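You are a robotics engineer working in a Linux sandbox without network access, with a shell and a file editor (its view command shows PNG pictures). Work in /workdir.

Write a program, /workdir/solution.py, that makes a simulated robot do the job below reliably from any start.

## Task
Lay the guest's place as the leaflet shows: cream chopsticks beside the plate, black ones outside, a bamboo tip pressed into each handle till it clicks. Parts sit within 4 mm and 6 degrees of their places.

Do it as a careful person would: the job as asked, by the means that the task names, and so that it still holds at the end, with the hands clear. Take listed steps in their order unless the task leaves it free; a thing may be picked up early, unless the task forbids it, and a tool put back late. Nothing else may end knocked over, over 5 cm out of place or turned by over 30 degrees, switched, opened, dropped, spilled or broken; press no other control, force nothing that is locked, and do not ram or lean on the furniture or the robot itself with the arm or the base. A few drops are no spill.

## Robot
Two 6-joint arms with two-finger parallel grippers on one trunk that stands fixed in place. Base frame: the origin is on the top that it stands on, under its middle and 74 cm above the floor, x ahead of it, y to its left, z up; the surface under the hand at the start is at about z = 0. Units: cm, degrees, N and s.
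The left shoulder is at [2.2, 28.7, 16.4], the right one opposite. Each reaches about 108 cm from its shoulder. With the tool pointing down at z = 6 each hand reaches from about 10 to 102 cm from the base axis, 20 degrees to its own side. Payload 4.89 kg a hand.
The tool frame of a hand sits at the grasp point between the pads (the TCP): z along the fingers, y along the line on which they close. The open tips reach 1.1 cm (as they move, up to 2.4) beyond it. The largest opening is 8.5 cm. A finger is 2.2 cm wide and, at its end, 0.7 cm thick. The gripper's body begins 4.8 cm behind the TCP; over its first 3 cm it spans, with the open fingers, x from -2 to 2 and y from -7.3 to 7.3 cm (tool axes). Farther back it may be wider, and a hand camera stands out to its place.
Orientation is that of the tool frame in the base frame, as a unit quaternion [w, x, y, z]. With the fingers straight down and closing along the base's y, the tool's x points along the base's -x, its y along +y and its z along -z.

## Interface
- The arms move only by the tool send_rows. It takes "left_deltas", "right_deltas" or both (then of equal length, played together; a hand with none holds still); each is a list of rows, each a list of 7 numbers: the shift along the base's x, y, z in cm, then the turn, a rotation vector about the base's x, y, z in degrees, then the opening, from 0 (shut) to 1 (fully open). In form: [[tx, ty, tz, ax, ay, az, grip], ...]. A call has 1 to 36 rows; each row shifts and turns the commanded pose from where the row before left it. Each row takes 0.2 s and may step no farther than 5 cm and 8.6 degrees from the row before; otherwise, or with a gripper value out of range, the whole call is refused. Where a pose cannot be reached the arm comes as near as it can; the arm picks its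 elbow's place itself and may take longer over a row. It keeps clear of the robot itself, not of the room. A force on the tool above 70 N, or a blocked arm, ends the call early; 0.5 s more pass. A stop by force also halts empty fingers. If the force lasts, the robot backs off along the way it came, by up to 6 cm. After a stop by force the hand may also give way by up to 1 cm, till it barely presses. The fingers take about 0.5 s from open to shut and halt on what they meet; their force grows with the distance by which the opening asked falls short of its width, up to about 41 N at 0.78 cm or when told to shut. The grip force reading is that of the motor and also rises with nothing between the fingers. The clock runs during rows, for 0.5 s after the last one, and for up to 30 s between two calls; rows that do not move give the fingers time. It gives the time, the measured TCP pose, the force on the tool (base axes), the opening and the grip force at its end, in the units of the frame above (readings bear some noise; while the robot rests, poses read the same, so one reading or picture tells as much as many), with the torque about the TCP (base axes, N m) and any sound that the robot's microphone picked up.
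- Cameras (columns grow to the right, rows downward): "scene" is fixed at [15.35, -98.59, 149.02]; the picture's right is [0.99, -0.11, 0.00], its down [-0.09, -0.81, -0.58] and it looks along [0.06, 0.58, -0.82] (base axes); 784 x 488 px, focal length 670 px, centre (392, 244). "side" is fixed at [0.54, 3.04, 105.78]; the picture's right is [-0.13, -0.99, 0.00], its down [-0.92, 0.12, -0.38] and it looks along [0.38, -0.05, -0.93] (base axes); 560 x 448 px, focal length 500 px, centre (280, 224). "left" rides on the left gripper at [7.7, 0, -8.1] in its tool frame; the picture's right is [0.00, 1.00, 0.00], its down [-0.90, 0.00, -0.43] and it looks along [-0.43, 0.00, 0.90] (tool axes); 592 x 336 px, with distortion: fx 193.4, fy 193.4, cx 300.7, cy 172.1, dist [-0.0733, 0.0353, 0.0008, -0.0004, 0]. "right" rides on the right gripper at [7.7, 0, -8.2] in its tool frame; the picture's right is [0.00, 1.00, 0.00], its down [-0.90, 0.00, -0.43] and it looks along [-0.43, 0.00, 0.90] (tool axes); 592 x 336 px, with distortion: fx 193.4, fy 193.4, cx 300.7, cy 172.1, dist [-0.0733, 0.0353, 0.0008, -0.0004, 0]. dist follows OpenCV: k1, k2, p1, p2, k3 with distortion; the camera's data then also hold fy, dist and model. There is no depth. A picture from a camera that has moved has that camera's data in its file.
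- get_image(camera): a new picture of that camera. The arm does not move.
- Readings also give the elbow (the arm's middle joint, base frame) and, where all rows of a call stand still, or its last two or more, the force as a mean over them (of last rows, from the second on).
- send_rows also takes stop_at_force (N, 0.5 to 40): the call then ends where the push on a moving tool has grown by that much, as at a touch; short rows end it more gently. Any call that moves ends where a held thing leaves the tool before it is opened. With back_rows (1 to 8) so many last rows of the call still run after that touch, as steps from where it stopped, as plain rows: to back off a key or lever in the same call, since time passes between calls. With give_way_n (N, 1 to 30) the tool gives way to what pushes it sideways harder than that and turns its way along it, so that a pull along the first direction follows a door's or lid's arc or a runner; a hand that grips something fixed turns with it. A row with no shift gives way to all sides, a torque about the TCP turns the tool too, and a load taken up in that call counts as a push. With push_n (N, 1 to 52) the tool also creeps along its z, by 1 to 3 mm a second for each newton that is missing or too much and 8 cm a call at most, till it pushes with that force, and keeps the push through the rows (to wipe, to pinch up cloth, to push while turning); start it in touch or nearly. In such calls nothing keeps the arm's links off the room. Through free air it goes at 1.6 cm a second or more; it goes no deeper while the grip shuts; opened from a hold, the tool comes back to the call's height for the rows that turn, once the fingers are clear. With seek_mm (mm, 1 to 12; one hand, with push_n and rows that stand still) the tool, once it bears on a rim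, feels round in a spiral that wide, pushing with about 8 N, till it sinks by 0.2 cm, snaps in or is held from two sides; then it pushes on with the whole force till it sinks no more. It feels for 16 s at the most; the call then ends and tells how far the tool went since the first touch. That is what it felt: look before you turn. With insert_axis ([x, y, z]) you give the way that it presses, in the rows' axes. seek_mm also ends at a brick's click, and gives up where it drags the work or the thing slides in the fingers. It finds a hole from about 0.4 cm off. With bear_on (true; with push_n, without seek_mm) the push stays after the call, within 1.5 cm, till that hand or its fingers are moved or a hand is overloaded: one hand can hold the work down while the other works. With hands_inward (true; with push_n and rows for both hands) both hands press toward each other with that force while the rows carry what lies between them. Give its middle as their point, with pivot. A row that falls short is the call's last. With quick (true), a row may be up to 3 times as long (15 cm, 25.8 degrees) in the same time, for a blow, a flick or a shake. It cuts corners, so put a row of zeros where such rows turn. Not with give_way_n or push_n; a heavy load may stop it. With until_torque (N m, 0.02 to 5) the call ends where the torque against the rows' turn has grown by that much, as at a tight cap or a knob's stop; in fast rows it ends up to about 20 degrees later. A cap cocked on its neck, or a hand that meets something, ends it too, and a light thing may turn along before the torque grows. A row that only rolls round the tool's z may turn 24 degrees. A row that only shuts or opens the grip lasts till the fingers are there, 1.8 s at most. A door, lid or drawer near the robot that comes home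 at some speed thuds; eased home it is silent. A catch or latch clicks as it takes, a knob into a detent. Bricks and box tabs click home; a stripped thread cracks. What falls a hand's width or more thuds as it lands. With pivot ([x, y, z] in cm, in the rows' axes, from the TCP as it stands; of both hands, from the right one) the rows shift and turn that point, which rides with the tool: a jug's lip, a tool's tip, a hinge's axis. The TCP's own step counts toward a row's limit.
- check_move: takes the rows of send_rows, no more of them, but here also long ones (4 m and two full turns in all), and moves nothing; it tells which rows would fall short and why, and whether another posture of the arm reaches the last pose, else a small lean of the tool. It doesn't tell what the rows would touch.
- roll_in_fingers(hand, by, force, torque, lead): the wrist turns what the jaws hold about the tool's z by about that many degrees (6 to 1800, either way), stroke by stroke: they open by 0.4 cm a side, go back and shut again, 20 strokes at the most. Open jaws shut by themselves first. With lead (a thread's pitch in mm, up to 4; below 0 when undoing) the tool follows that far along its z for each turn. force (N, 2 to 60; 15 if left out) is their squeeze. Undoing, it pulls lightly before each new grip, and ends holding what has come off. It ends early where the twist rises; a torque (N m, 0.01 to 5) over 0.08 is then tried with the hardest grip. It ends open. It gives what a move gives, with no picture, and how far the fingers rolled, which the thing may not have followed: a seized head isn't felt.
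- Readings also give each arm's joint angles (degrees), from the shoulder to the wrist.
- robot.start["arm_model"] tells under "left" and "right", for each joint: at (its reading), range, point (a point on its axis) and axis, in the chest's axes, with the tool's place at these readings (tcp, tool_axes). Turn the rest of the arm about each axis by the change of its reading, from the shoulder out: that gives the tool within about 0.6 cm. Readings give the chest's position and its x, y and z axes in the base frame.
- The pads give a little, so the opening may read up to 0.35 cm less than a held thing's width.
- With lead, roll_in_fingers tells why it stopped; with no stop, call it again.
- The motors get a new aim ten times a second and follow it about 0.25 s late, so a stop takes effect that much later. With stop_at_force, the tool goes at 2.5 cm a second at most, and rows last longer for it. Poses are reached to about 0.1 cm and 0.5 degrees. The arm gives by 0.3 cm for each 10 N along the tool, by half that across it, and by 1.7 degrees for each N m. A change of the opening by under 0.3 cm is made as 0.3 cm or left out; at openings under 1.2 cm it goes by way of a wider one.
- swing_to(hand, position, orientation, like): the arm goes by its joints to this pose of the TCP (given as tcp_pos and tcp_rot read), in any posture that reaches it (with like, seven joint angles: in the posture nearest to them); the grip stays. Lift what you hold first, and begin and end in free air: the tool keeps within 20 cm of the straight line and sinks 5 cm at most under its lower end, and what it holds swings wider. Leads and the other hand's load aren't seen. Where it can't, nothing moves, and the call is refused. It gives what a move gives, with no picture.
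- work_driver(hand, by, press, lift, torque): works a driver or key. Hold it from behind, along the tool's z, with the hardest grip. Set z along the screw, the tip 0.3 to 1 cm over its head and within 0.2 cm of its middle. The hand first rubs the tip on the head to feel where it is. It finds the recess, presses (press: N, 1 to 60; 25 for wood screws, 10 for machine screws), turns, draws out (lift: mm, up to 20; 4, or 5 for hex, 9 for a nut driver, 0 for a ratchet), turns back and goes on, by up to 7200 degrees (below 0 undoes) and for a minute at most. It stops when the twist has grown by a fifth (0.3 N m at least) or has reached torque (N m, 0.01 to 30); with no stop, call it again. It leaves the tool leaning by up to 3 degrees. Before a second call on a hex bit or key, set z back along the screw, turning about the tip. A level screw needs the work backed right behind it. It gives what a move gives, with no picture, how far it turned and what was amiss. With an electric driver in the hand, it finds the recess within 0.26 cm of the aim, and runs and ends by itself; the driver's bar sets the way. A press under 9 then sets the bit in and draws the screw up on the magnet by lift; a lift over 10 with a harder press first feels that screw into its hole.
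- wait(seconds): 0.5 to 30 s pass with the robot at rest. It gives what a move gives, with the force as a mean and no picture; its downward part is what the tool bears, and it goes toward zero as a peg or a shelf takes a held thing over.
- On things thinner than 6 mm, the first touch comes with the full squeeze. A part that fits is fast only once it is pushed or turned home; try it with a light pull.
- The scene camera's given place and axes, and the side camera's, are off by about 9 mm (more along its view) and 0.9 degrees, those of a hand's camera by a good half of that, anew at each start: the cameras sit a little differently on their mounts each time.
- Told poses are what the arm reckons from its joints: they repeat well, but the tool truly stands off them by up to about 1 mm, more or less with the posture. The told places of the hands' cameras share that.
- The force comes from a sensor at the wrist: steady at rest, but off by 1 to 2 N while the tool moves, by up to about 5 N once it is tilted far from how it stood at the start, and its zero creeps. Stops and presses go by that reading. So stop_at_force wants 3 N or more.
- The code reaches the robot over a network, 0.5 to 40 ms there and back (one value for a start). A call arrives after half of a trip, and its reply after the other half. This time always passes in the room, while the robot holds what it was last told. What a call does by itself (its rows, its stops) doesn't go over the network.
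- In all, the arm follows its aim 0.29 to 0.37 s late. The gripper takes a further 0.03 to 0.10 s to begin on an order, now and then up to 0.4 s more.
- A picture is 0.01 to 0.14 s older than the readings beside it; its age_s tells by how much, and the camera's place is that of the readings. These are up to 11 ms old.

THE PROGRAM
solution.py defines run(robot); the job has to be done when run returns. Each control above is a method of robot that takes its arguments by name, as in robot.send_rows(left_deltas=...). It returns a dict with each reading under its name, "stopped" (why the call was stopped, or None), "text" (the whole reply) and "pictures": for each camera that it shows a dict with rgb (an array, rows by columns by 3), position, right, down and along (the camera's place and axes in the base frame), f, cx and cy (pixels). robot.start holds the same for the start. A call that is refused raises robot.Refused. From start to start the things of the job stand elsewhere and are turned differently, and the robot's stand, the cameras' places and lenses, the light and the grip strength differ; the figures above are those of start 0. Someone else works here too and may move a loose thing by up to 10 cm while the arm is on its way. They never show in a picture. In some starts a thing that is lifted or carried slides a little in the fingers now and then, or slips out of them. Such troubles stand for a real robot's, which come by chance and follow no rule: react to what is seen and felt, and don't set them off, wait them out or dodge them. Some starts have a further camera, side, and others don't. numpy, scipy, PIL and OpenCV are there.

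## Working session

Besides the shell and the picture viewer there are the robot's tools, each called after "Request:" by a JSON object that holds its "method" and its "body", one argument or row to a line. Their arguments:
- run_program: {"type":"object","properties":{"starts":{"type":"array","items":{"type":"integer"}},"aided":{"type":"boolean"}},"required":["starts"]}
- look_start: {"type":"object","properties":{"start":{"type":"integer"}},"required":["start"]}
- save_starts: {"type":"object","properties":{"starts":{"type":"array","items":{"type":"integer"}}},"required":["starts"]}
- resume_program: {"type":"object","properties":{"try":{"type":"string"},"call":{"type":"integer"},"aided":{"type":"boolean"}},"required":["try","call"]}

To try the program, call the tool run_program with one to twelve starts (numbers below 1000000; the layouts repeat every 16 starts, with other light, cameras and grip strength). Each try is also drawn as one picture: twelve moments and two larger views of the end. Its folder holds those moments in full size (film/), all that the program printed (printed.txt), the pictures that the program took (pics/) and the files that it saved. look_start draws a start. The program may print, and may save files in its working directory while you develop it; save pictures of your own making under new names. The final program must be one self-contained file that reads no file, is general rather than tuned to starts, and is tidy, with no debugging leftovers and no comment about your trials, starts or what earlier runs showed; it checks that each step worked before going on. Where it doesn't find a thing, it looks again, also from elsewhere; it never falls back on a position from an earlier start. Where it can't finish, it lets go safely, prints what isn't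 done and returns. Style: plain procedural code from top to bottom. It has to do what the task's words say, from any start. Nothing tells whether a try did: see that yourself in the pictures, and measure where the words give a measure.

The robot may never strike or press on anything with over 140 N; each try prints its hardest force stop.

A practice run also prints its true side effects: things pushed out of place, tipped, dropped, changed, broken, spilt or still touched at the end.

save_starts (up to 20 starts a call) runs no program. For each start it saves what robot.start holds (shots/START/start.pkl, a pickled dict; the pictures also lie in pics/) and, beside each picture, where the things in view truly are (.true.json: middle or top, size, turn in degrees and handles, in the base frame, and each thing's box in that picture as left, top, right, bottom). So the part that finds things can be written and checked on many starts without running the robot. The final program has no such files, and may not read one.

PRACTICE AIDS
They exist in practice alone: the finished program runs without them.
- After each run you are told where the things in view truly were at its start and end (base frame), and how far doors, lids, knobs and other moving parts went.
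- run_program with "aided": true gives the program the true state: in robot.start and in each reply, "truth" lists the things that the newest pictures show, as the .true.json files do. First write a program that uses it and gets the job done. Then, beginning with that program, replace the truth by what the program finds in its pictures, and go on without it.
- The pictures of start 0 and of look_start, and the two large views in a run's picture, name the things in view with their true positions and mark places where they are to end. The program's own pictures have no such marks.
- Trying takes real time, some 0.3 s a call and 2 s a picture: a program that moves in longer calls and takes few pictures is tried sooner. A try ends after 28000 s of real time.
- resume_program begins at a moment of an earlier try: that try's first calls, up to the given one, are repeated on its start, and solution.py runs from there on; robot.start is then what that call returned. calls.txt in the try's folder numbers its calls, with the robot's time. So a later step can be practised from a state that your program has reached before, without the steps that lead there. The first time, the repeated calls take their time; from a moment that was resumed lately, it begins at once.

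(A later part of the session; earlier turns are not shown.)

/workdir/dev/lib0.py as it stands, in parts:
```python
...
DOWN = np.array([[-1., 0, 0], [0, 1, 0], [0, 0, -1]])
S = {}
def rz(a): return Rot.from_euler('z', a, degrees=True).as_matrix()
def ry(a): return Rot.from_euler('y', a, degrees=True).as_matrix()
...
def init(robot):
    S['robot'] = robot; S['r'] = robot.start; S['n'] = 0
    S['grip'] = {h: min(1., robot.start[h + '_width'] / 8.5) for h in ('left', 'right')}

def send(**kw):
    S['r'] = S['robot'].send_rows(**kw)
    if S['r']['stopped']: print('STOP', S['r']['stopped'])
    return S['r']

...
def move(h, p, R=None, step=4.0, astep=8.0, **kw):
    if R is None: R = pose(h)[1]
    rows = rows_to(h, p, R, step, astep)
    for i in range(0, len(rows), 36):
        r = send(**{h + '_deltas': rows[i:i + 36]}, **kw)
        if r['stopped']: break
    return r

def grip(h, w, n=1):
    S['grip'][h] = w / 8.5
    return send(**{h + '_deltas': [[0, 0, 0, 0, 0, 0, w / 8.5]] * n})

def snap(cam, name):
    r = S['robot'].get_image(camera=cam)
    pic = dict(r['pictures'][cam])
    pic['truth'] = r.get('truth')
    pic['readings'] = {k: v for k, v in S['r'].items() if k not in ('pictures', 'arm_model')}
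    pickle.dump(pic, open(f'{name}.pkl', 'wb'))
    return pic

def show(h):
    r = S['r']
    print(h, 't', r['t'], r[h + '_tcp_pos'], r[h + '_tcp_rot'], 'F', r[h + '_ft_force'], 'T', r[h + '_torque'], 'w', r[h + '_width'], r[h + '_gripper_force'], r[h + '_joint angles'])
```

```bash
cd /workdir; ls runs/003_start0 runs/003_start0/*/; head -c 1500 runs/003_start0/printed.txt; cat runs/003_start0/calls.txt | head -5 | cut -c1-300
```

```text
runs/003_start0:
calls.txt
film
film.png
leaf0.pkl
leaf1.pkl
leaf2.pkl
leaf3.pkl
leaf4.pkl
leaf5.pkl
leaf6.pkl
leaf7.pkl
leaf8.pkl
pics
printed.txt
solution.py

runs/003_start0/film/:
00_0s.png
01_6s.png
02_6s.png
03_12s.png
04_12s.png
05_17s.png
06_17s.png
07_24s.png
08_24s.png
09_29s.png
10_29s.png
11_29s.png

runs/003_start0/pics/:
000_left.json
000_left.png
000_right.json
000_right.png
000_scene.json
000_scene.png
000_side.json
000_side.png
003_side.json
003_side.png
007_right.json
007_right.png
010_right.json
010_right.png
014_right.json
014_right.png
017_right.json
017_right.png
021_right.json
021_right.png
024_right.json
024_right.png
027_right.json
027_right.png
031_right.json
031_right.png
034_right.json
034_right.png
dict_keys(['stopped', 'text', 't', 'left_tcp_pos', 'left_tcp_rot', 'left_ft_force', 'left_torque', 'left_width', 'left_gripper_force', 'left_joint angles', 'left_elbow', 'right_tcp_pos', 'right_tcp_rot', 'right_ft_force', 'right_torque', 'right_width', 'right_gripper_force', 'right_joint angles', 'right_elbow', 'chest position', 'chest axes', 'truth', 'pictures', 'arm_model'])
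[{'name': 'lacquer place board', 'centre': [30.2, 3.4, 0.7], 'size': [34.0, 28.0, 1.4], 'yaw': -86.0, 'tilt': 0, 'foot_top_z': [0.0, 1.4]}, {'name': 'chopstick rest', 'centre': [26.2, 43.2, 1.4], 'size': [12.4, 2.2, 1.8], 'yaw': -93.0, 'tilt': 0, 'foot_top_z': [0.5, 2.3]}, {'name': 'bone plate', 'centre': [43.0, 39.0, 1.7], 'size': [14.0, 14.0, 2.4], 'yaw': -93.0, 'tilt': 0, 'foot_top_z': [0.5, 2.9]}, {'name': 'handleless cup', 'centre': [30.4, 32.0, 3.1], 'size': [5.6, 5.5, 5.2], 'yaw': -93.0, 'tilt': 0, 'foot_top_z': [0.5, 5.7]}, {'name': 'cream chopstick handle', 'centre': [25.9, -22.2, 2.2], 'size': [0.9, 0.9, 16.5], 'yaw': -87.0, 'tilt': 90, 'foot_top_z': [1.7, 2.6]}, {'name': 'cream chopstick handle', 'centre': [26.2, -27.2, 2.2], 'size': [0.9, 0.9, 16.5], 'yaw': -87.0, 'tilt': 90, 'foot_top_z': [1.7, 2.6]}, {'name': 'black chopstick handle', 'centre': [26.4, -32.2, 2.2], 'size': [0.9, 0.9, 16.5], 'yaw': -87.0, 'tilt': 90, 'foot_top_z': [1.7, 2.6]}, {'name': 'black chopstick handle', 'centre': [26.7, -37.2, 2.2], 'size': [0.9, 0.9, 16.5], 'yaw': -87.0, 'tilt': 90, 'foot_top_z': [1.7, 2.6]}, {'name1 2.1 s send_rows
2 4.2 s send_rows
3 4.3 s get_image
4 6.4 s send_rows
5 7.4 s wait
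```

```bash
cd /workdir; cat > dev/util.py <<'EOF'
import numpy as np, cv2, pickle, glob, json
def load(p): return pickle.load(open(p,'rb'))
def rays(pic):
    return np.array([pic['right'],pic['down'],pic['along']],float)
def project(pic,P):
    P=np.asarray(P,float); c=(P-np.array(pic['position']))@rays(pic).T
    x=c[...,0]/c[...,2]; y=c[...,1]/c[...,2]
    if 'dist' in pic:
        k1,k2,p1,p2,k3=pic['dist']; r2=x*x+y*y; g=1+k1*r2+k2*r2**2+k3*r2**3
        x,y=x*g+2*p1*x*y+p2*(r2+2*x*x), y*g+p1*(r2+2*y*y)+2*p2*x*y
    return np.stack([pic['cx']+pic['f']*x,pic['cy']+pic.get('fy',pic['f'])*y],-1)
def rect(pic,o,eu,ev,w,h,res):
    u,v=np.meshgrid(np.arange(int(w*res))/res,np.arange(int(h*res))/res)
    P=np.array(o)+u[...,None]*np.array(eu)+v[...,None]*np.array(ev)
    uv=project(pic,P).astype(np.float32)
    return cv2.remap(pic['rgb'],uv[...,0],uv[...,1],cv2.INTER_CUBIC)
def save(n,im): cv2.imwrite(f'/workdir/view/{n}.png',np.ascontiguousarray(im[...,::-1]) if im.ndim==3 else im)
EOF
cd dev; python3 -c "
from util import *
n = np.array([-0.892, 0, 0.451]); up = np.array([0.451, 0, 0.892]); base = np.array([48.95, 3.5, 0])
L=[(21, -15), (21, -5), (21, 5), (21, 15), (10, 15), (10, 5), (10, -5), (10, -15)]
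ims={}
for k,(v,u) in enumerate(L):
    pic=load(f'../runs/003_start0/leaf{k+1}.pkl')
    im=rect(pic,base+up*(v+7)+np.array([0,u+7,0]),[0,-1,0],-up,14,15,45)
    im=np.clip(im*(235/np.percentile(im,97)),0,255).astype(np.uint8)
    ims[(v,u)]=im
save('l1',np.vstack([np.hstack([ims[21,15],ims[21,5]]),np.hstack([ims[21,-5],ims[21,-15]])]))
save('l2',np.vstack([np.hstack([ims[10,15],ims[10,5]]),np.hstack([ims[10,-5],ims[10,-15]])]))
"
```

```text
(no output)
```

View /workdir/view/l1.png

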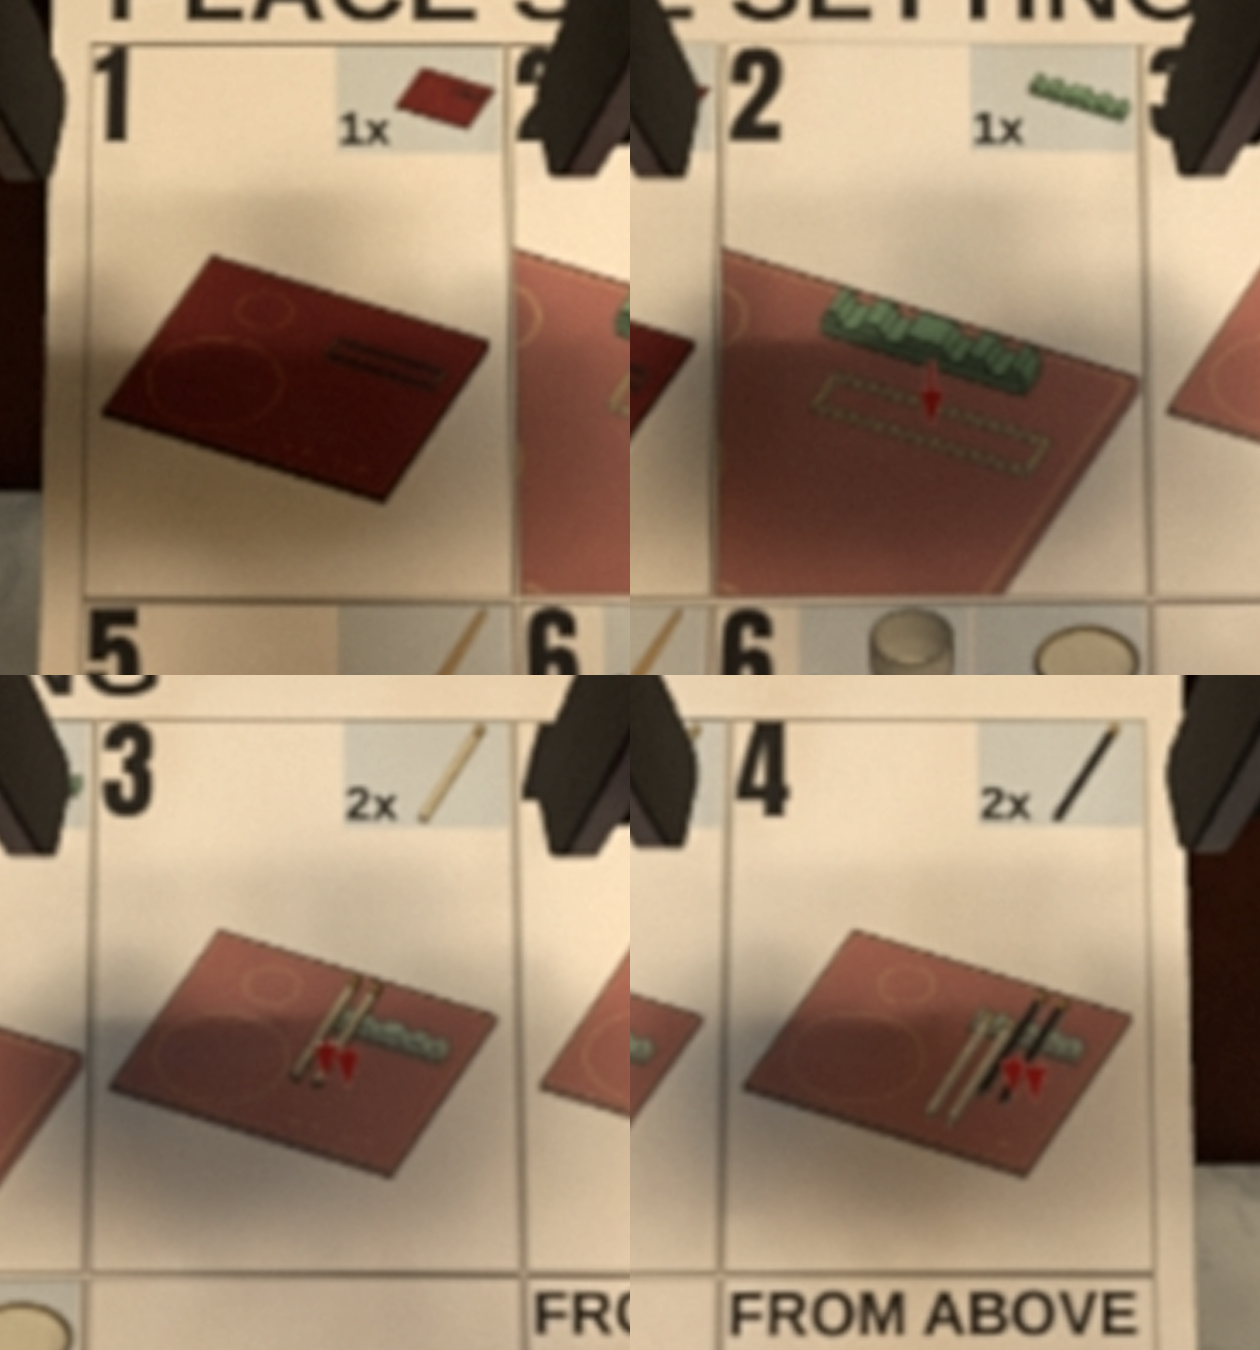

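View /workdir/view/l2.png

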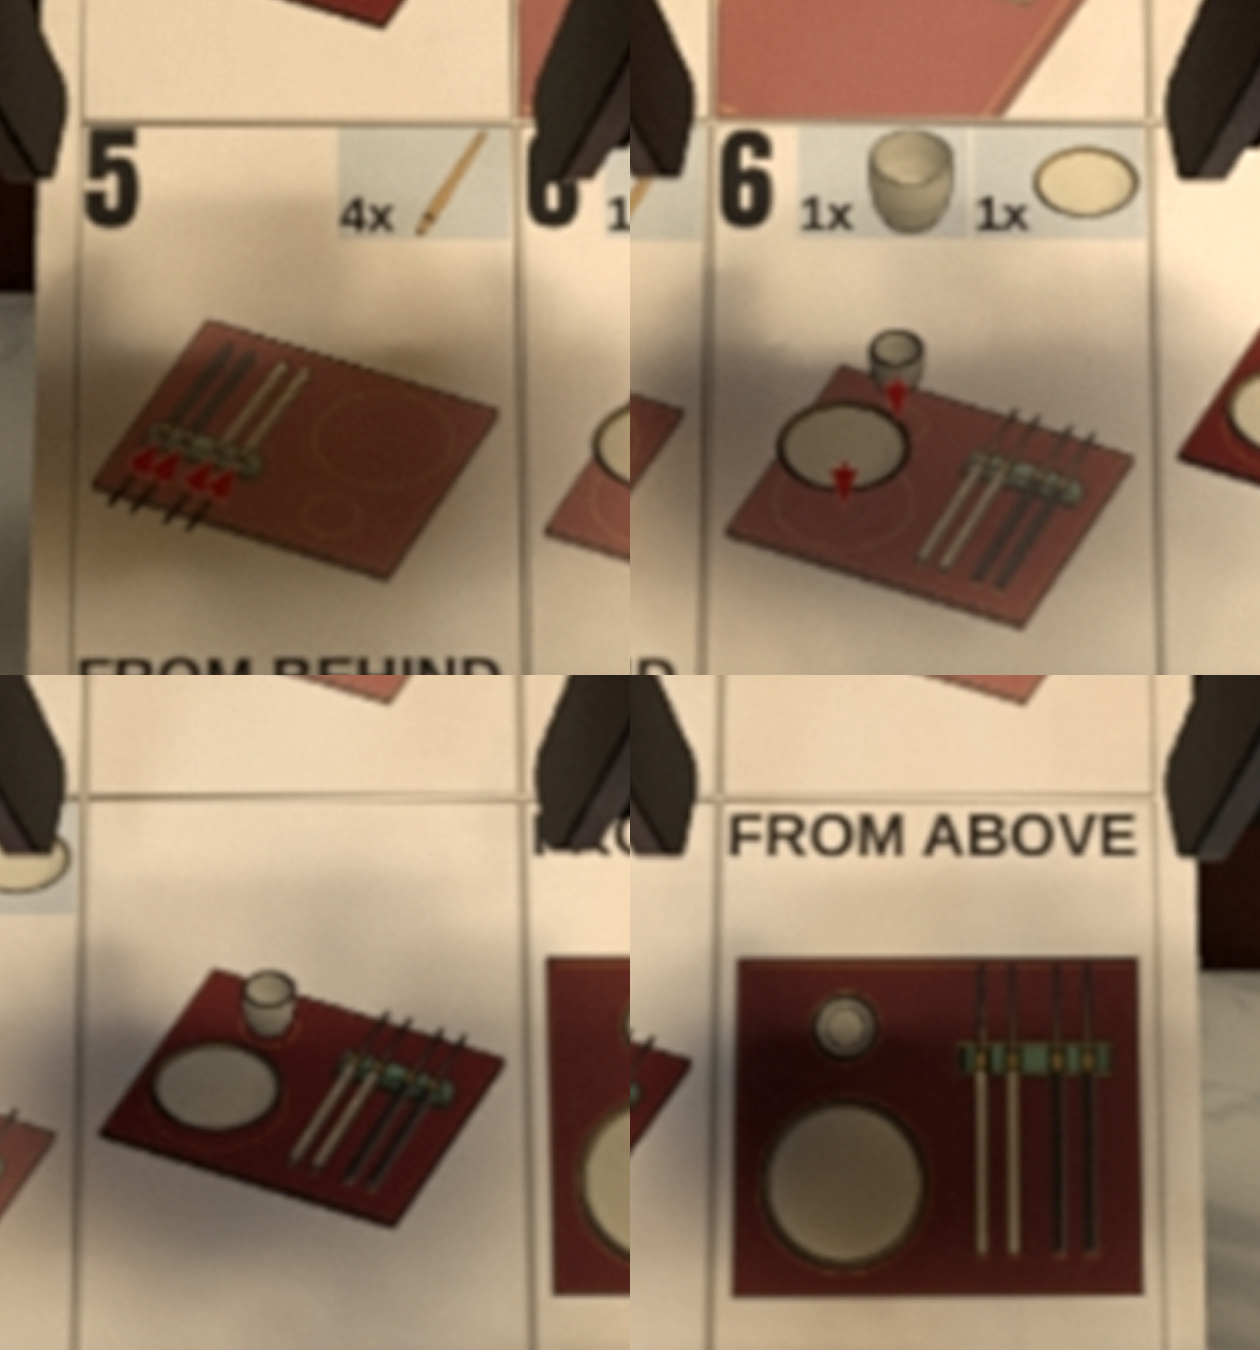

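```bash
cd /workdir; cat > dev/e2.py <<'EOF'

CAM = np.array([7.7, 0, -8.1])
def cam_to(h, c, R, name):
    p = np.array(c, float) - R @ CAM
    move(h, p, R); show(h)
    S['robot'].wait(seconds=0.5)
    snap(h, name)

def run(robot):
    init(robot)
    move('left', [38, 35, 35], DOWN)
    move('right', [38, -20, 35], DOWN)
    V = ry(25.5) @ DOWN
    cam_to('right', [30, 3, 32], V, 'board_top')
    cam_to('right', [36, -3, 15], V, 'frame_top')
    cam_to('right', [21, -4, 15], V, 'dash_top')
    cam_to('right', [31, -29, 32], V, 'tray_top')
    cam_to('right', [40, -29, 16], V, 'tips_top')
    cam_to('right', [27, -29, 16], V, 'handles_top')
    cam_to('right', [30, -29, 18], DOWN, 'tray_obl')
    R = rz(90) @ ry(-45) @ DOWN
    move('right', [38, -35, 25], R)
    cam_to('right', [38, -44, 8], R, 'tray_side')
    cam_to('right', [26, -44, 8], R, 'tray_side2')
    move('right', [35, -25, 20], R)
    cam_to('right', [35, -17, 7], R, 'board_side')
    cam_to('right', [22, -17, 7], R, 'dash_side')
    move('right', [35, 0, 20], R)
    move('left', [38, 55, 40], DOWN)
    R = rz(90) @ ry(-55) @ DOWN
    move('right', [38, 15, 20], R)
    cam_to('right', [40, 19, 6.5], R, 'plate_side')
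    move('right', [36, 15, 20], R)
    move('right', [36, -20, 30], DOWN)
    cam_to('left', [36, 39, 32], V, 'china_top')
    cam_to('left', [27, 42, 16], V, 'rest_top')
    cam_to('left', [42, 39, 18], V, 'plate_top')
    R = rz(180) @ ry(-10) @ DOWN
    move('left', [30, 43, 25], rz(90) @ DOWN)
    move('left', [30, 43, 25], R)
    cam_to('left', [36, 43, 13], R, 'rest_side')
    move('left', [30, 43, 25], R)
EOF
cat dev/lib0.py dev/e2.py > solution.py
```

```text
(no output)
```

Request:
{"method": "run_program", "body": {
  "starts": [0],
  "aided": true
}}

```text
start 0: the program ran to its end; ended at 71 s after 60 calls; force stops 0; side effects: none; picture: runs/004_start0/film.png
truly, at the start (base frame, cm): lacquer place board middle [30.2, 3.4, 0.7], turned -86.0 degrees; chopstick rest middle [26.2, 43.2, 1.4], turned -93.0 degrees; bone plate middle [43.0, 39.0, 1.7], turned -93.0 degrees; handleless cup middle [30.4, 32.0, 3.1], turned -93.0 degrees; cream chopstick handle middle [25.9, -22.2, 2.2], turned -87.0 degrees; cream chopstick handle middle [26.2, -27.2, 2.2], turned -87.0 degrees; black chopstick handle middle [26.4, -32.2, 2.2], turned -87.0 degrees; black chopstick handle middle [26.7, -37.2, 2.2], turned -87.0 degrees; bamboo tip middle [41.0, -21.5, 2.0], turned -87.0 degrees; bamboo tip middle [41.3, -26.5, 2.0], turned -87.0 degrees; bamboo tip middle [41.5, -31.4, 2.0], turned -87.0 degrees; bamboo tip middle [41.8, -36.5, 2.0], turned -87.0 degrees; place setting leaflet middle [58.6, 3.5, 13.3], turned -90.0 degrees; china tray middle [37.0, 39.4, 0.7], turned -93.0 degrees; chopstick tray middle [32.2, -29.4, 1.1], turned -87.0 degrees
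truly, at the end (base frame, cm): lacquer place board middle [30.2, 3.4, 0.7], turned -86.0 degrees; chopstick rest middle [26.2, 43.2, 1.4], turned -93.0 degrees; bone plate middle [43.0, 39.0, 1.7], turned -93.0 degrees; handleless cup middle [30.4, 32.0, 3.1], turned -93.0 degrees; cream chopstick handle middle [25.9, -22.2, 2.2], turned -87.0 degrees; cream chopstick handle middle [26.2, -27.2, 2.2], turned -87.0 degrees; black chopstick handle middle [26.4, -32.2, 2.2], turned -87.0 degrees; black chopstick handle middle [26.7, -37.2, 2.2], turned -87.0 degrees; bamboo tip middle [41.0, -21.5, 2.0], turned -87.0 degrees; bamboo tip middle [41.3, -26.5, 2.0], turned -87.0 degrees; bamboo tip middle [41.5, -31.4, 2.0], turned -87.0 degrees; bamboo tip middle [41.8, -36.5, 2.0], turned -87.0 degrees; china tray middle [37.0, 39.4, 0.7], turned -93.0 degrees; chopstick tray middle [32.2, -29.4, 1.1], turned -87.0 degrees; place setting leaflet middle [58.6, 3.5, 13.3], turned -90.0 degrees
2, -0.1, 1.0] T [0.02, -0.05, -0.02] w 8.51 0.1 [36.7, 14.2, 0.0, 91.8, 84.7, 75.0, 33.8]
right t 9.1 [39.43, -3.0, 4.45] [-0.222, 0.003, 0.975, 0.001] F [0.7, -0.2, 0.7] T [0.02, 0.08, -0.02] w 8.51 0.0 [28.3, 24.5, 0.0, 105.0, 106.7, 78.0, 26.3]
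right t 11.7 [24.5, -3.99, 4.38] [-0.216, -0.001, 0.976, 0.003] F [0.2, -0.3, 0.3] T [0.05, 0.05, -0.03] w 8.51 0.0 [36.5, 12.1, 0.0, 123.7, 115.5, 75.2, 33.6]
right t 15.1 [34.45, -28.97, 21.28] [-0.222, -0.001, 0.975, -0.002] F [-0.4, 0.1, 0.5] T [-0.01, -0.02, -0.01] w 8.51 0.1 [-0.4, -10.6, 0.0, 116.6, 80.2, 90.4, -0.4]
right t 17.8 [43.46, -29.0, 5.45] [-0.222, 0.002, 0.975, 0.0] F [0.1, -0.3, 0.6] T [0.03, -0.01, -0.02] w 8.51 0.1 [-0.6, 13.1, 0.0, 118.9, 106.3, 90.1, -0.3]
right t 20.4 [30.48, -29.1, 5.34] [-0.219, -0.002, 0.976, 0.0] F [-0.3, 0.2, -0.4] T [-0.02, 0.03, 0.0] w 8.51 0.0 [-0.8, -3.3, 0.0, 137.5, 108.9, 90.4, -0.9]
right t 23.0 [37.73, -28.96, 9.93] [-0.003, 0.003, 1.0, 0.0] F [0.4, 0.3, -0.2] T [-0.03, 0.06, -0.01] w 8.51 0.1 [-0.6, -13.0, 0.0, 140.0, 126.7, 90.0, -0.4]
right t 29.1 [37.99, -32.78, 7.73] [-0.27, 0.653, -0.653, -0.275] F [0.7, -0.2, -2.3] T [0.26, 0.09, 0.09] w 8.51 0.0 [-37.9, -6.8, 0.0, 143.6, 104.6, 56.1, -137.9]
right t 31.2 [31.01, -32.81, 7.62] [0.273, -0.651, 0.654, 0.271] F [0.8, -0.2, -2.8] T [0.31, 0.09, 0.09] w 8.51 0.0 [-48.6, -21.4, 0.0, 151.5, 93.2, 61.8, -148.0]
right t 35.7 [34.95, -5.85, 6.82] [-0.27, 0.654, -0.652, -0.271] F [1.0, 0.0, -2.4] T [0.27, 0.1, 0.14] w 8.51 0.1 [10.6, 9.6, 0.0, 147.8, 167.6, 45.9, -75.5]
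right t 38.1 [25.71, -5.82, 6.72] [-0.274, 0.653, -0.652, -0.271] F [1.4, 0.0, -3.3] T [0.35, 0.14, 0.15] w 8.51 0.1 [14.6, 3.8, 0.0, 159.4, 177.7, 46.6, -69.7]
right t 46.1 [39.96, 30.02, 8.21] [-0.328, 0.626, -0.626, -0.329] F [0.7, 0.0, -2.4] T [0.31, 0.07, 0.1] w 8.51 0.1 [44.4, 45.4, 0.0, 97.8, 188.5, 53.9, -30.1]
left t 54.3 [39.41, 39.03, 21.38] [-0.221, 0.003, 0.975, 0.001] F [0.8, -0.5, 0.3] T [0.09, 0.09, -0.02] w 8.51 0.1 [-13.8, -6.5, 0.0, 113.1, 81.8, 96.0, -12.7]
left t 57.1 [30.43, 41.89, 5.35] [-0.221, 0.002, 0.975, -0.001] F [0.2, -0.4, 0.7] T [0.07, -0.02, -0.03] w 8.51 0.0 [-22.5, -6.8, 0.0, 141.1, 110.5, 99.4, -20.8]
left t 59.7 [45.55, 39.08, 7.4] [-0.221, -0.002, 0.975, 0.0] F [0.1, 0.0, -0.1] T [0.02, 0.01, 0.0] w 8.51 0.1 [-12.2, 11.7, 0.0, 117.1, 103.7, 95.1, -10.9]
left t 68.7 [26.95, 42.94, 6.41] [0.001, 0.996, 0.0, -0.086] F [0.7, -0.1, 0.6] T [0.03, 0.09, 0.01] w 8.51 0.1 [-34.5, -30.4, 0.0, 153.4, 114.8, 95.5, 145.9]
```

```bash
cd /workdir/dev; cat >> util.py <<'EOF'
def sheet(run,names,out,cols=2,scale=1.3,flip=True):
    ims=[]
    for n in names:
        im=load(f'/workdir/runs/{run}/{n}.pkl')['rgb']
        if flip: im=im[::-1,::-1]
        im=cv2.resize(np.ascontiguousarray(im),None,fx=scale,fy=scale,interpolation=cv2.INTER_CUBIC)
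        cv2.putText(im,n,(5,15),0,0.5,(0,255,255),1); ims.append(im)
    while len(ims)%cols: ims.append(ims[0]*0)
    save(out,np.vstack([np.hstack(ims[i:i+cols]) for i in range(0,len(ims),cols)]))
EOF
python3 -c "
from util import *
sheet('004_start0',['board_top','frame_top','dash_top','tray_top','tips_top','handles_top'],'a')
sheet('004_start0',['tray_obl','tray_side','tray_side2','board_side','dash_side','plate_side'],'b')
sheet('004_start0',['china_top','rest_top','plate_top','rest_side'],'c')
"
```

```text
(no output)
```

View /workdir/view/a.png

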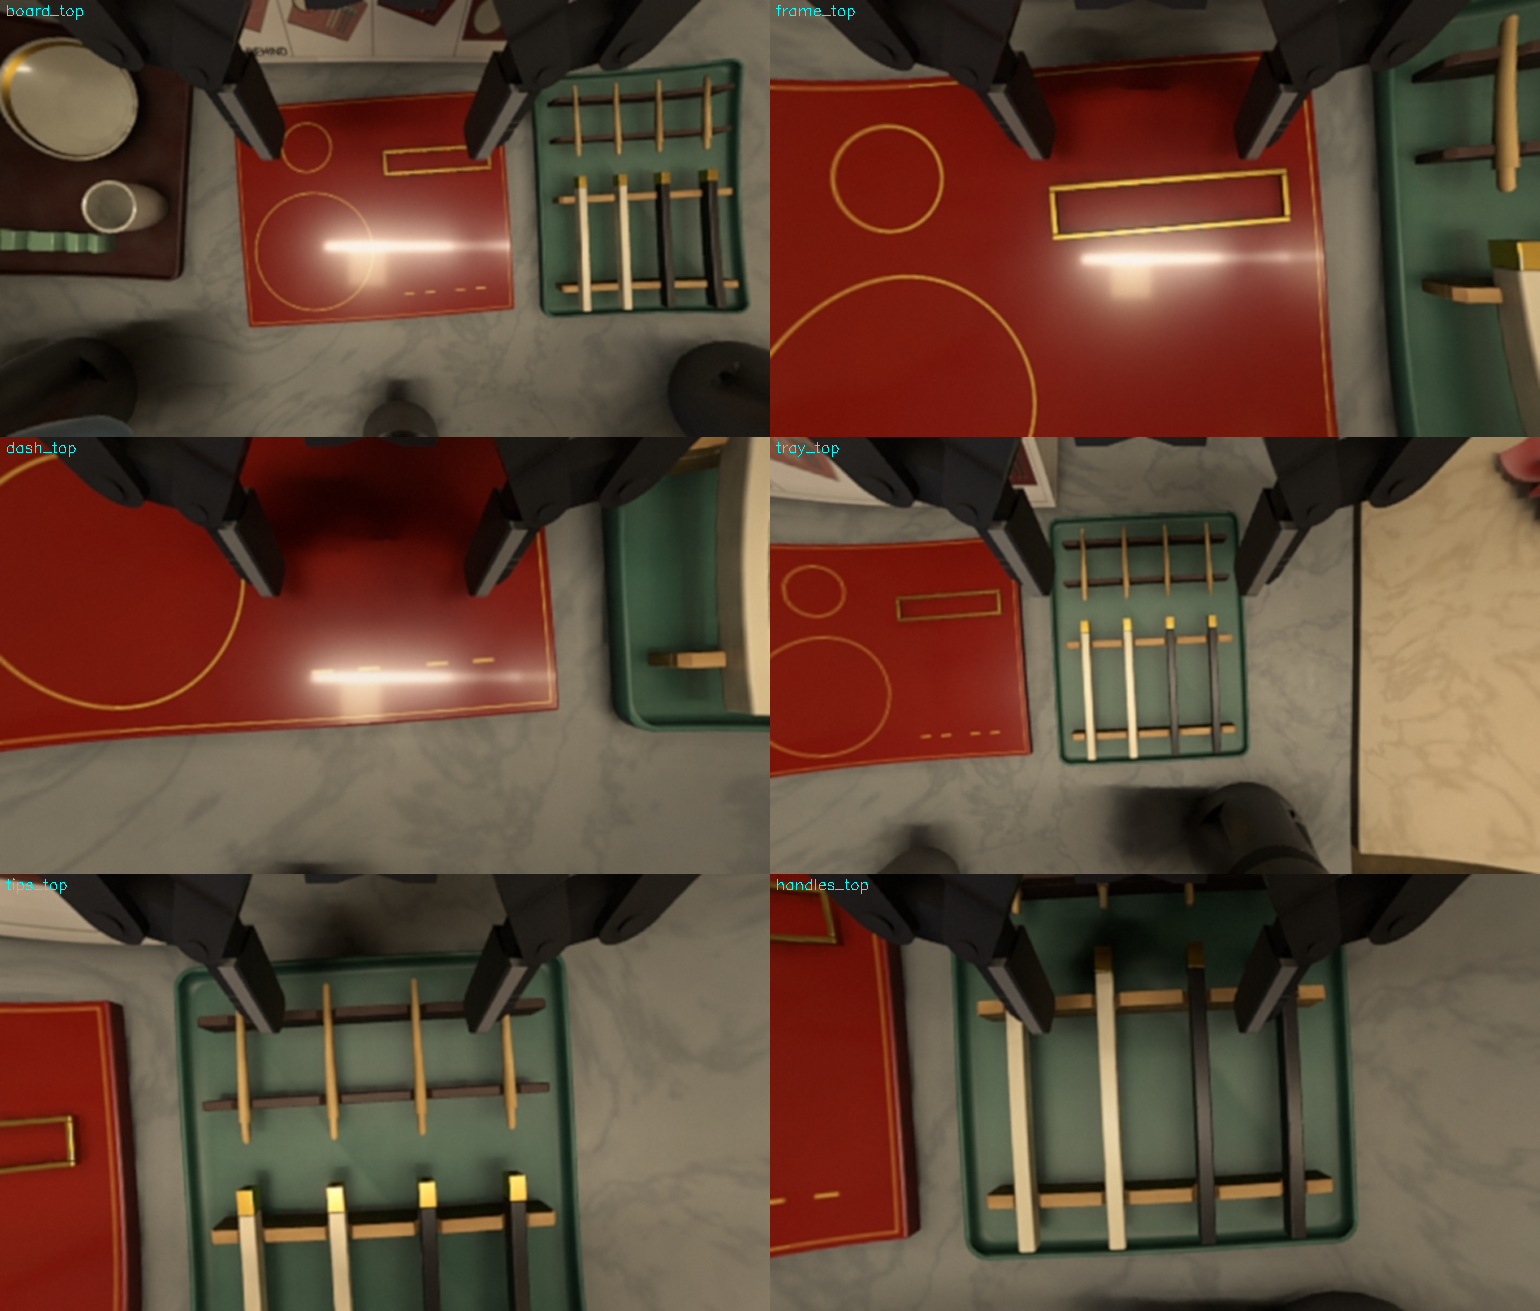

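View /workdir/view/b.png

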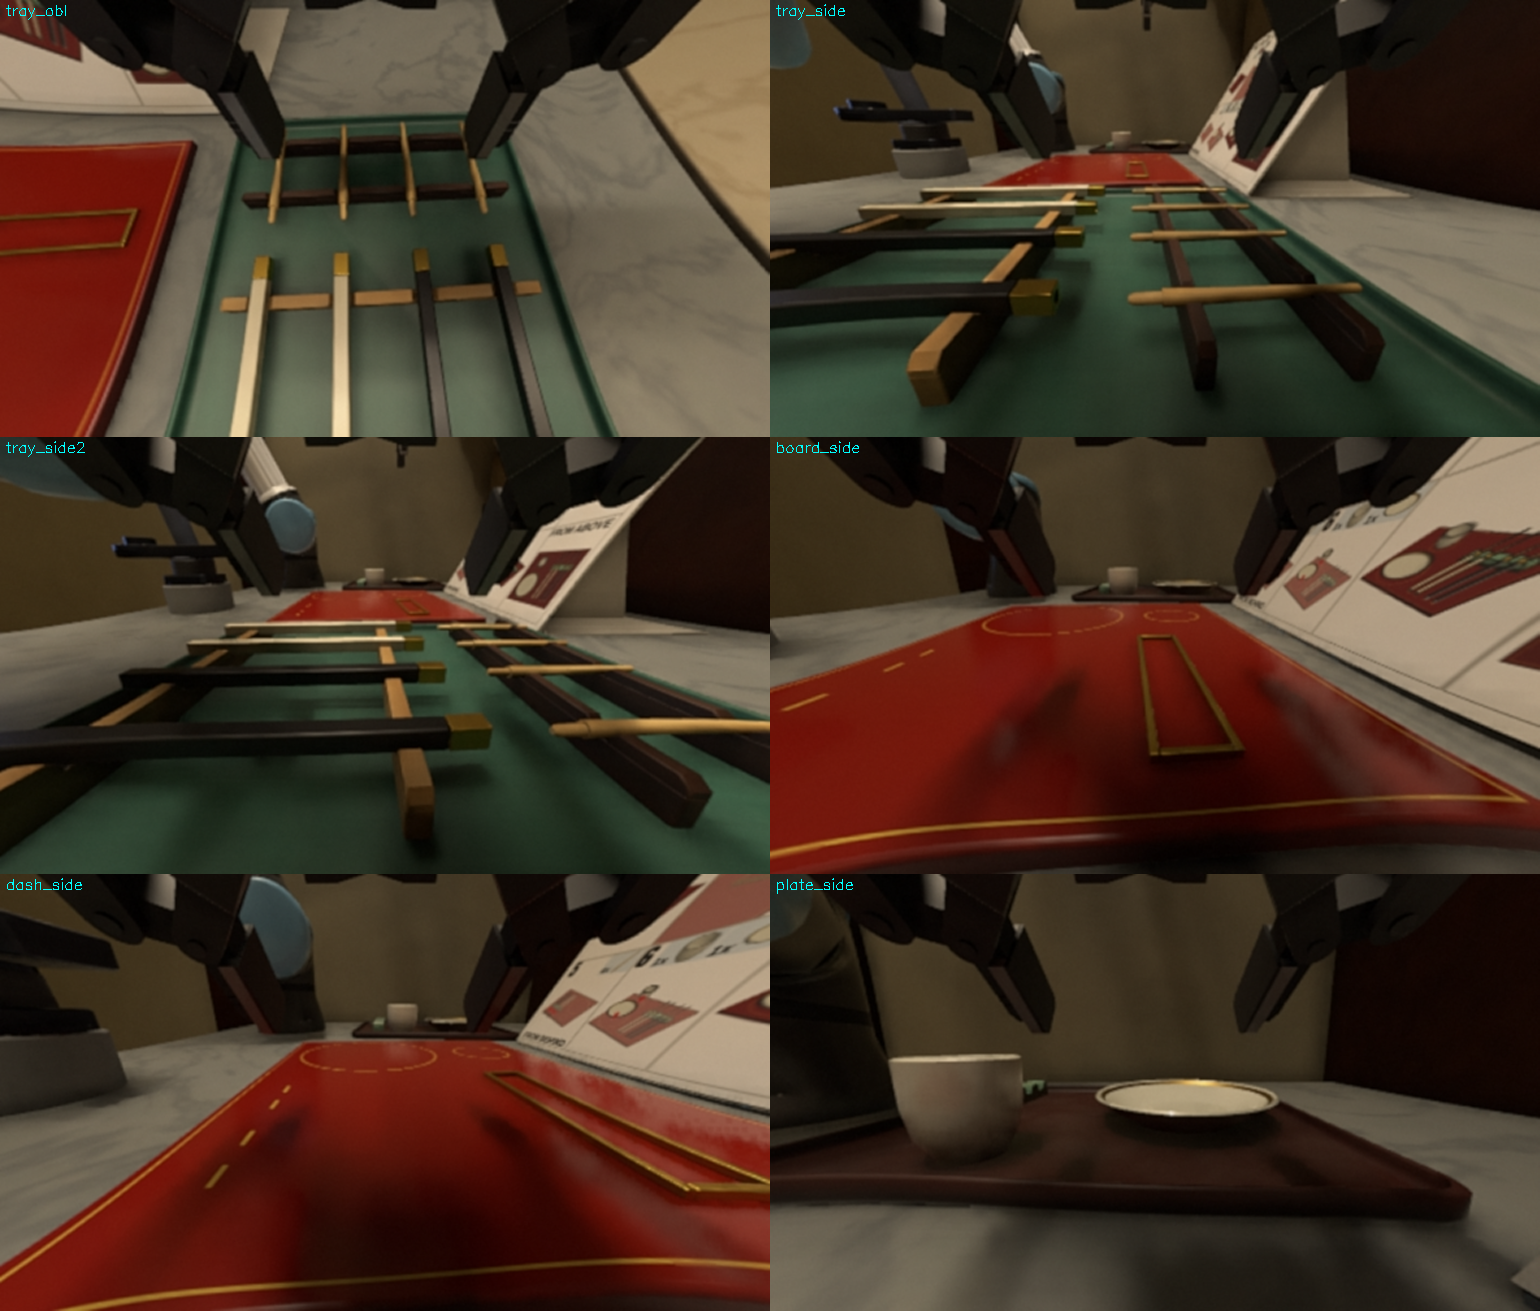

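View /workdir/view/c.png

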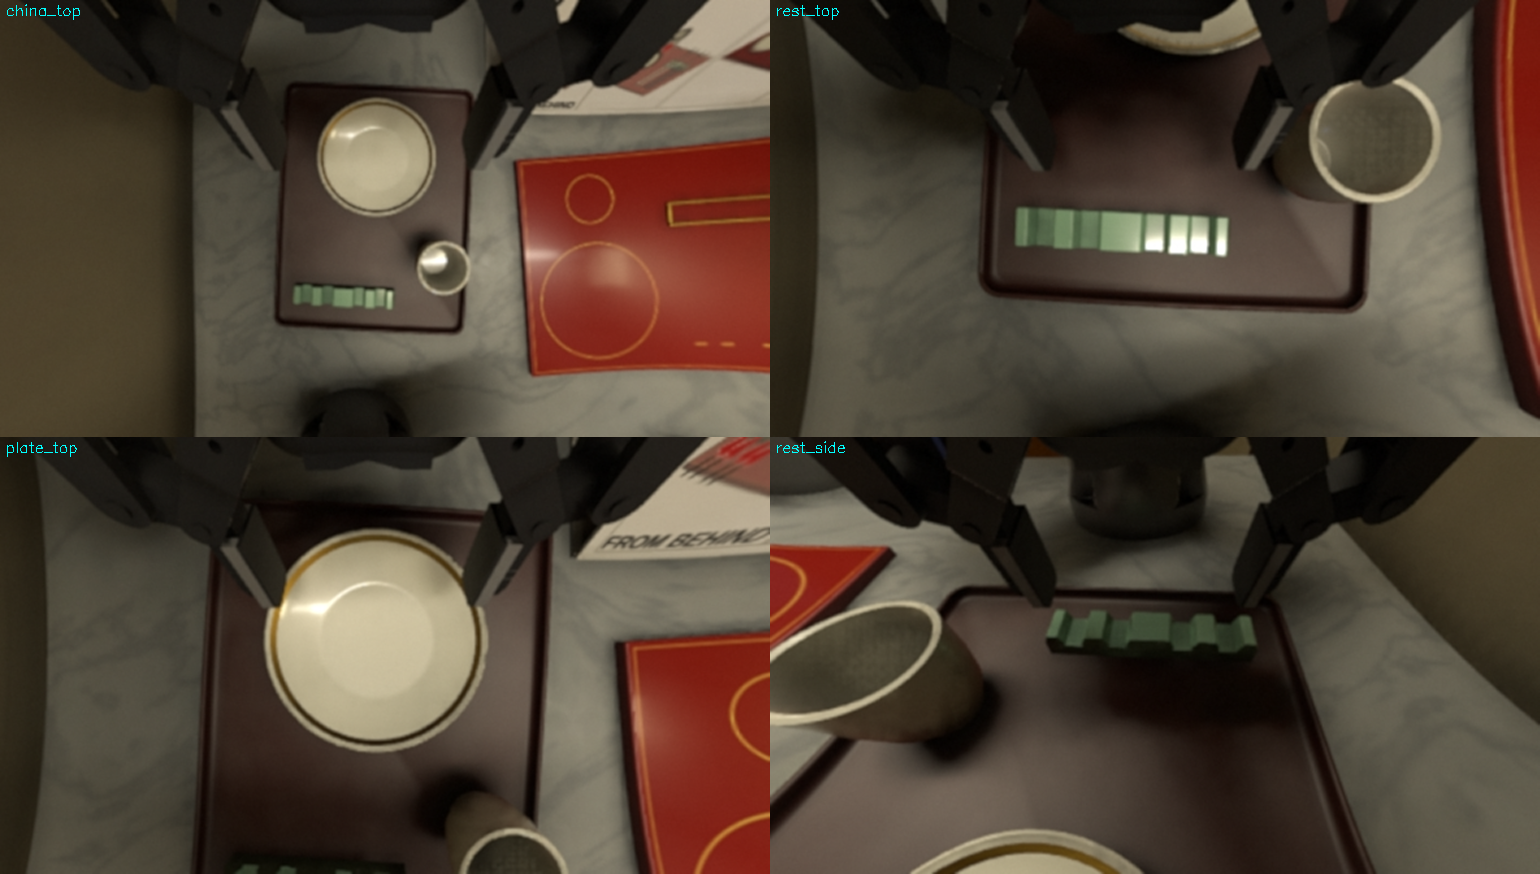

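```bash
cd /workdir; cat > dev/e3.py <<'EOF'

CAM = np.array([7.7, 0, -8.1])
def run(robot):
    init(robot)
    move('left', [38, 38, 35], DOWN)
    move('right', [38, -20, 30], DOWN)
    h='right'
    move(h, [30, 3, 20], DOWN); show(h)
    for i in range(3):
        send(right_deltas=[[0,0,0,0,0,0,1]]); show(h)
    for i in range(6):
        send(right_deltas=[[0.03,0,0,0,0,0,1]]); show(h)
    for i in range(4):
        send(right_deltas=[[0,0,-0.1,0,0,0,1]]); show(h)
    for i in range(4):
        send(right_deltas=[[0,0,0,0,0.2,0,1]]); show(h)
    robot.wait(seconds=1)
    for i in range(4):
        send(right_deltas=[[0,2*(-1)**i,0,0,0,0,1]]); show(h)
    for h in ('right','left'):
        k=0
        for yaw,z,tilt in [(0,22,0),(60,22,0),(120,22,0),(60,12,0),(0,12,0),(-60,12,0),(-60,22,0),(-120,22,0),(0,20,20),(0,10,20)]:
            if h=='left': yaw=-yaw
            move(h,[30,3,z],rz(yaw)@ry(tilt)@DOWN); show(h)
            S['r']=robot.wait(seconds=0.5); show(h)
            snap(h,f'cal_{h}{k}'); k+=1
        move(h,[26,8,8],DOWN)
        for w in (8.5,5,3,1.7,0):
            grip(h,w); show(h)
            snap(h,f'fing_{h}{w}')
            move(h,[26,8,4.3],DOWN)
            r=send(**{h+'_deltas':[[0,0,-0.1,0,0,0,w/8.5]]*30},stop_at_force=3); show(h)
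            S['r']=robot.wait(seconds=0.5); show(h)
            move(h,[26,8,8],DOWN)
        grip(h,8.5)
        move(h,[30,3,25],DOWN)
        move(h,[38,-35 if h=='right' else 35,30],DOWN)
EOF
cat dev/lib0.py dev/e3.py > solution.py
```

```text
(no output)
```

Request:
{"method": "run_program", "body": {
  "starts": [0],
  "aided": true
}}

```text
start 0: the program ran to its end; ended at 185 s after 153 calls; force stops 0; side effects: none; picture: runs/005_start0/film.png
truly, at the start (base frame, cm): lacquer place board middle [30.2, 3.4, 0.7], turned -86.0 degrees; chopstick rest middle [26.2, 43.2, 1.4], turned -93.0 degrees; bone plate middle [43.0, 39.0, 1.7], turned -93.0 degrees; handleless cup middle [30.4, 32.0, 3.1], turned -93.0 degrees; cream chopstick handle middle [25.9, -22.2, 2.2], turned -87.0 degrees; cream chopstick handle middle [26.2, -27.2, 2.2], turned -87.0 degrees; black chopstick handle middle [26.4, -32.2, 2.2], turned -87.0 degrees; black chopstick handle middle [26.7, -37.2, 2.2], turned -87.0 degrees; bamboo tip middle [41.0, -21.5, 2.0], turned -87.0 degrees; bamboo tip middle [41.3, -26.5, 2.0], turned -87.0 degrees; bamboo tip middle [41.5, -31.4, 2.0], turned -87.0 degrees; bamboo tip middle [41.8, -36.5, 2.0], turned -87.0 degrees; place setting leaflet middle [58.6, 3.5, 13.3], turned -90.0 degrees; china tray middle [37.0, 39.4, 0.7], turned -93.0 degrees; chopstick tray middle [32.2, -29.4, 1.1], turned -87.0 degrees
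truly, at the end (base frame, cm): lacquer place board middle [30.2, 3.4, 0.7], turned -86.0 degrees; chopstick rest middle [26.2, 43.2, 1.4], turned -93.0 degrees; bone plate middle [43.0, 39.0, 1.7], turned -93.0 degrees; handleless cup middle [30.4, 32.0, 3.1], turned -93.0 degrees; cream chopstick handle middle [25.9, -22.2, 2.2], turned -87.0 degrees; cream chopstick handle middle [26.2, -27.2, 2.2], turned -87.0 degrees; black chopstick handle middle [26.4, -32.2, 2.2], turned -87.0 degrees; black chopstick handle middle [26.7, -37.2, 2.2], turned -87.0 degrees; bamboo tip middle [41.0, -21.5, 2.0], turned -87.0 degrees; bamboo tip middle [41.3, -26.5, 2.0], turned -87.0 degrees; bamboo tip middle [41.5, -31.4, 2.0], turned -87.0 degrees; bamboo tip middle [41.8, -36.5, 2.0], turned -87.0 degrees; china tray middle [37.0, 39.4, 0.7], turned -93.0 degrees; chopstick tray middle [32.2, -29.4, 1.1], turned -87.0 degrees; place setting leaflet middle [58.6, 3.5, 13.3], turned -90.0 degrees
8.01] [0.001, -0.001, 1.0, 0.001] F [-0.3, -0.1, 0.2] T [0.01, -0.05, -0.02] w 5.05 0.1 [39.8, -2.2, 0.0, 135.0, 132.8, 90.2, 40.0]
STOP stopped in row 15 (left hand): the force on the tool changed by as much as was asked; the commanded pose now lies on the row's line, as far along as the tool got
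left t 156.1 [26.0, 8.03, 3.07] [0.001, -0.001, 1.0, 0.001] F [0.0, 0.8, 0.2] T [-0.1, 0.03, -0.02] w 5.05 0.0 [39.7, 5.0, 0.0, 138.4, 143.4, 90.1, 39.8]
left t 157.1 [26.0, 8.03, 3.07] [0.001, -0.001, 1.0, 0.001] F [0.0, 0.9, 0.1] T [-0.12, 0.01, -0.01] w 5.05 0.1 [39.7, 5.0, 0.0, 138.4, 143.3, 90.1, 39.9]
left t 159.3 [26.02, 8.03, 8.04] [-0.002, -0.001, 1.0, 0.0] F [-0.1, 0.1, 0.4] T [-0.02, 0.01, 0.0] w 3.04 0.1 [39.5, -2.2, 0.0, 135.0, 132.5, 89.9, 39.7]
STOP stopped in row 12 (left hand): the force on the tool changed by as much as was asked; the commanded pose now lies on the row's line, as far along as the tool got
left t 163.2 [25.98, 8.01, 3.36] [0.002, 0.003, 1.0, 0.0] F [0.3, 0.5, 0.9] T [-0.09, 0.05, 0.01] w 3.04 0.1 [39.8, 4.6, 0.0, 138.3, 143.0, 90.1, 39.4]
left t 164.2 [25.97, 8.01, 3.36] [0.002, 0.003, 1.0, 0.0] F [0.7, 0.5, 0.9] T [-0.08, 0.11, 0.02] w 3.04 0.0 [39.8, 4.6, 0.0, 138.3, 143.0, 90.1, 39.4]
left t 166.4 [26.04, 7.98, 8.01] [-0.002, -0.003, 1.0, 0.0] F [0.1, -0.4, -0.7] T [0.08, 0.01, 0.0] w 1.72 0.0 [39.5, -2.2, 0.0, 134.9, 132.6, 89.8, 39.8]
STOP stopped in row 11 (left hand): the force on the tool changed by as much as was asked; the commanded pose now lies on the row's line, as far along as the tool got
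left t 170.2 [25.97, 7.96, 3.42] [0.001, 0.002, 1.0, 0.001] F [0.2, -0.2, 0.4] T [0.03, 0.04, 0.0] w 1.72 0.0 [39.8, 4.5, 0.0, 138.2, 142.7, 90.1, 39.6]
left t 171.2 [25.97, 7.96, 3.42] [0.001, 0.002, 1.0, 0.001] F [0.3, 0.2, 0.2] T [-0.01, 0.06, 0.0] w 1.72 0.1 [39.9, 4.5, 0.0, 138.2, 142.7, 90.2, 39.6]
left t 173.4 [26.04, 8.01, 8.0] [-0.001, -0.002, 1.0, -0.001] F [-0.3, 0.2, -0.2] T [-0.03, -0.03, -0.01] w 0.0 29.2 [39.5, -2.2, 0.0, 135.1, 132.9, 89.8, 39.8]
STOP stopped in row 12 (left hand): the force on the tool changed by as much as was asked; the commanded pose now lies on the row's line, as far along as the tool got
left t 177.3 [25.98, 7.99, 3.38] [-0.001, 0.002, 1.0, -0.001] F [0.1, -0.3, 1.2] T [0.03, 0.0, 0.01] w 0.0 29.2 [39.6, 4.5, 0.0, 138.2, 142.8, 89.9, 39.4]
left t 178.3 [25.97, 7.99, 3.38] [-0.001, 0.002, 1.0, -0.001] F [0.4, -0.2, 1.1] T [0.02, 0.03, 0.0] w 0.0 29.4 [39.6, 4.5, 0.0, 138.2, 142.8, 89.9, 39.4]
```

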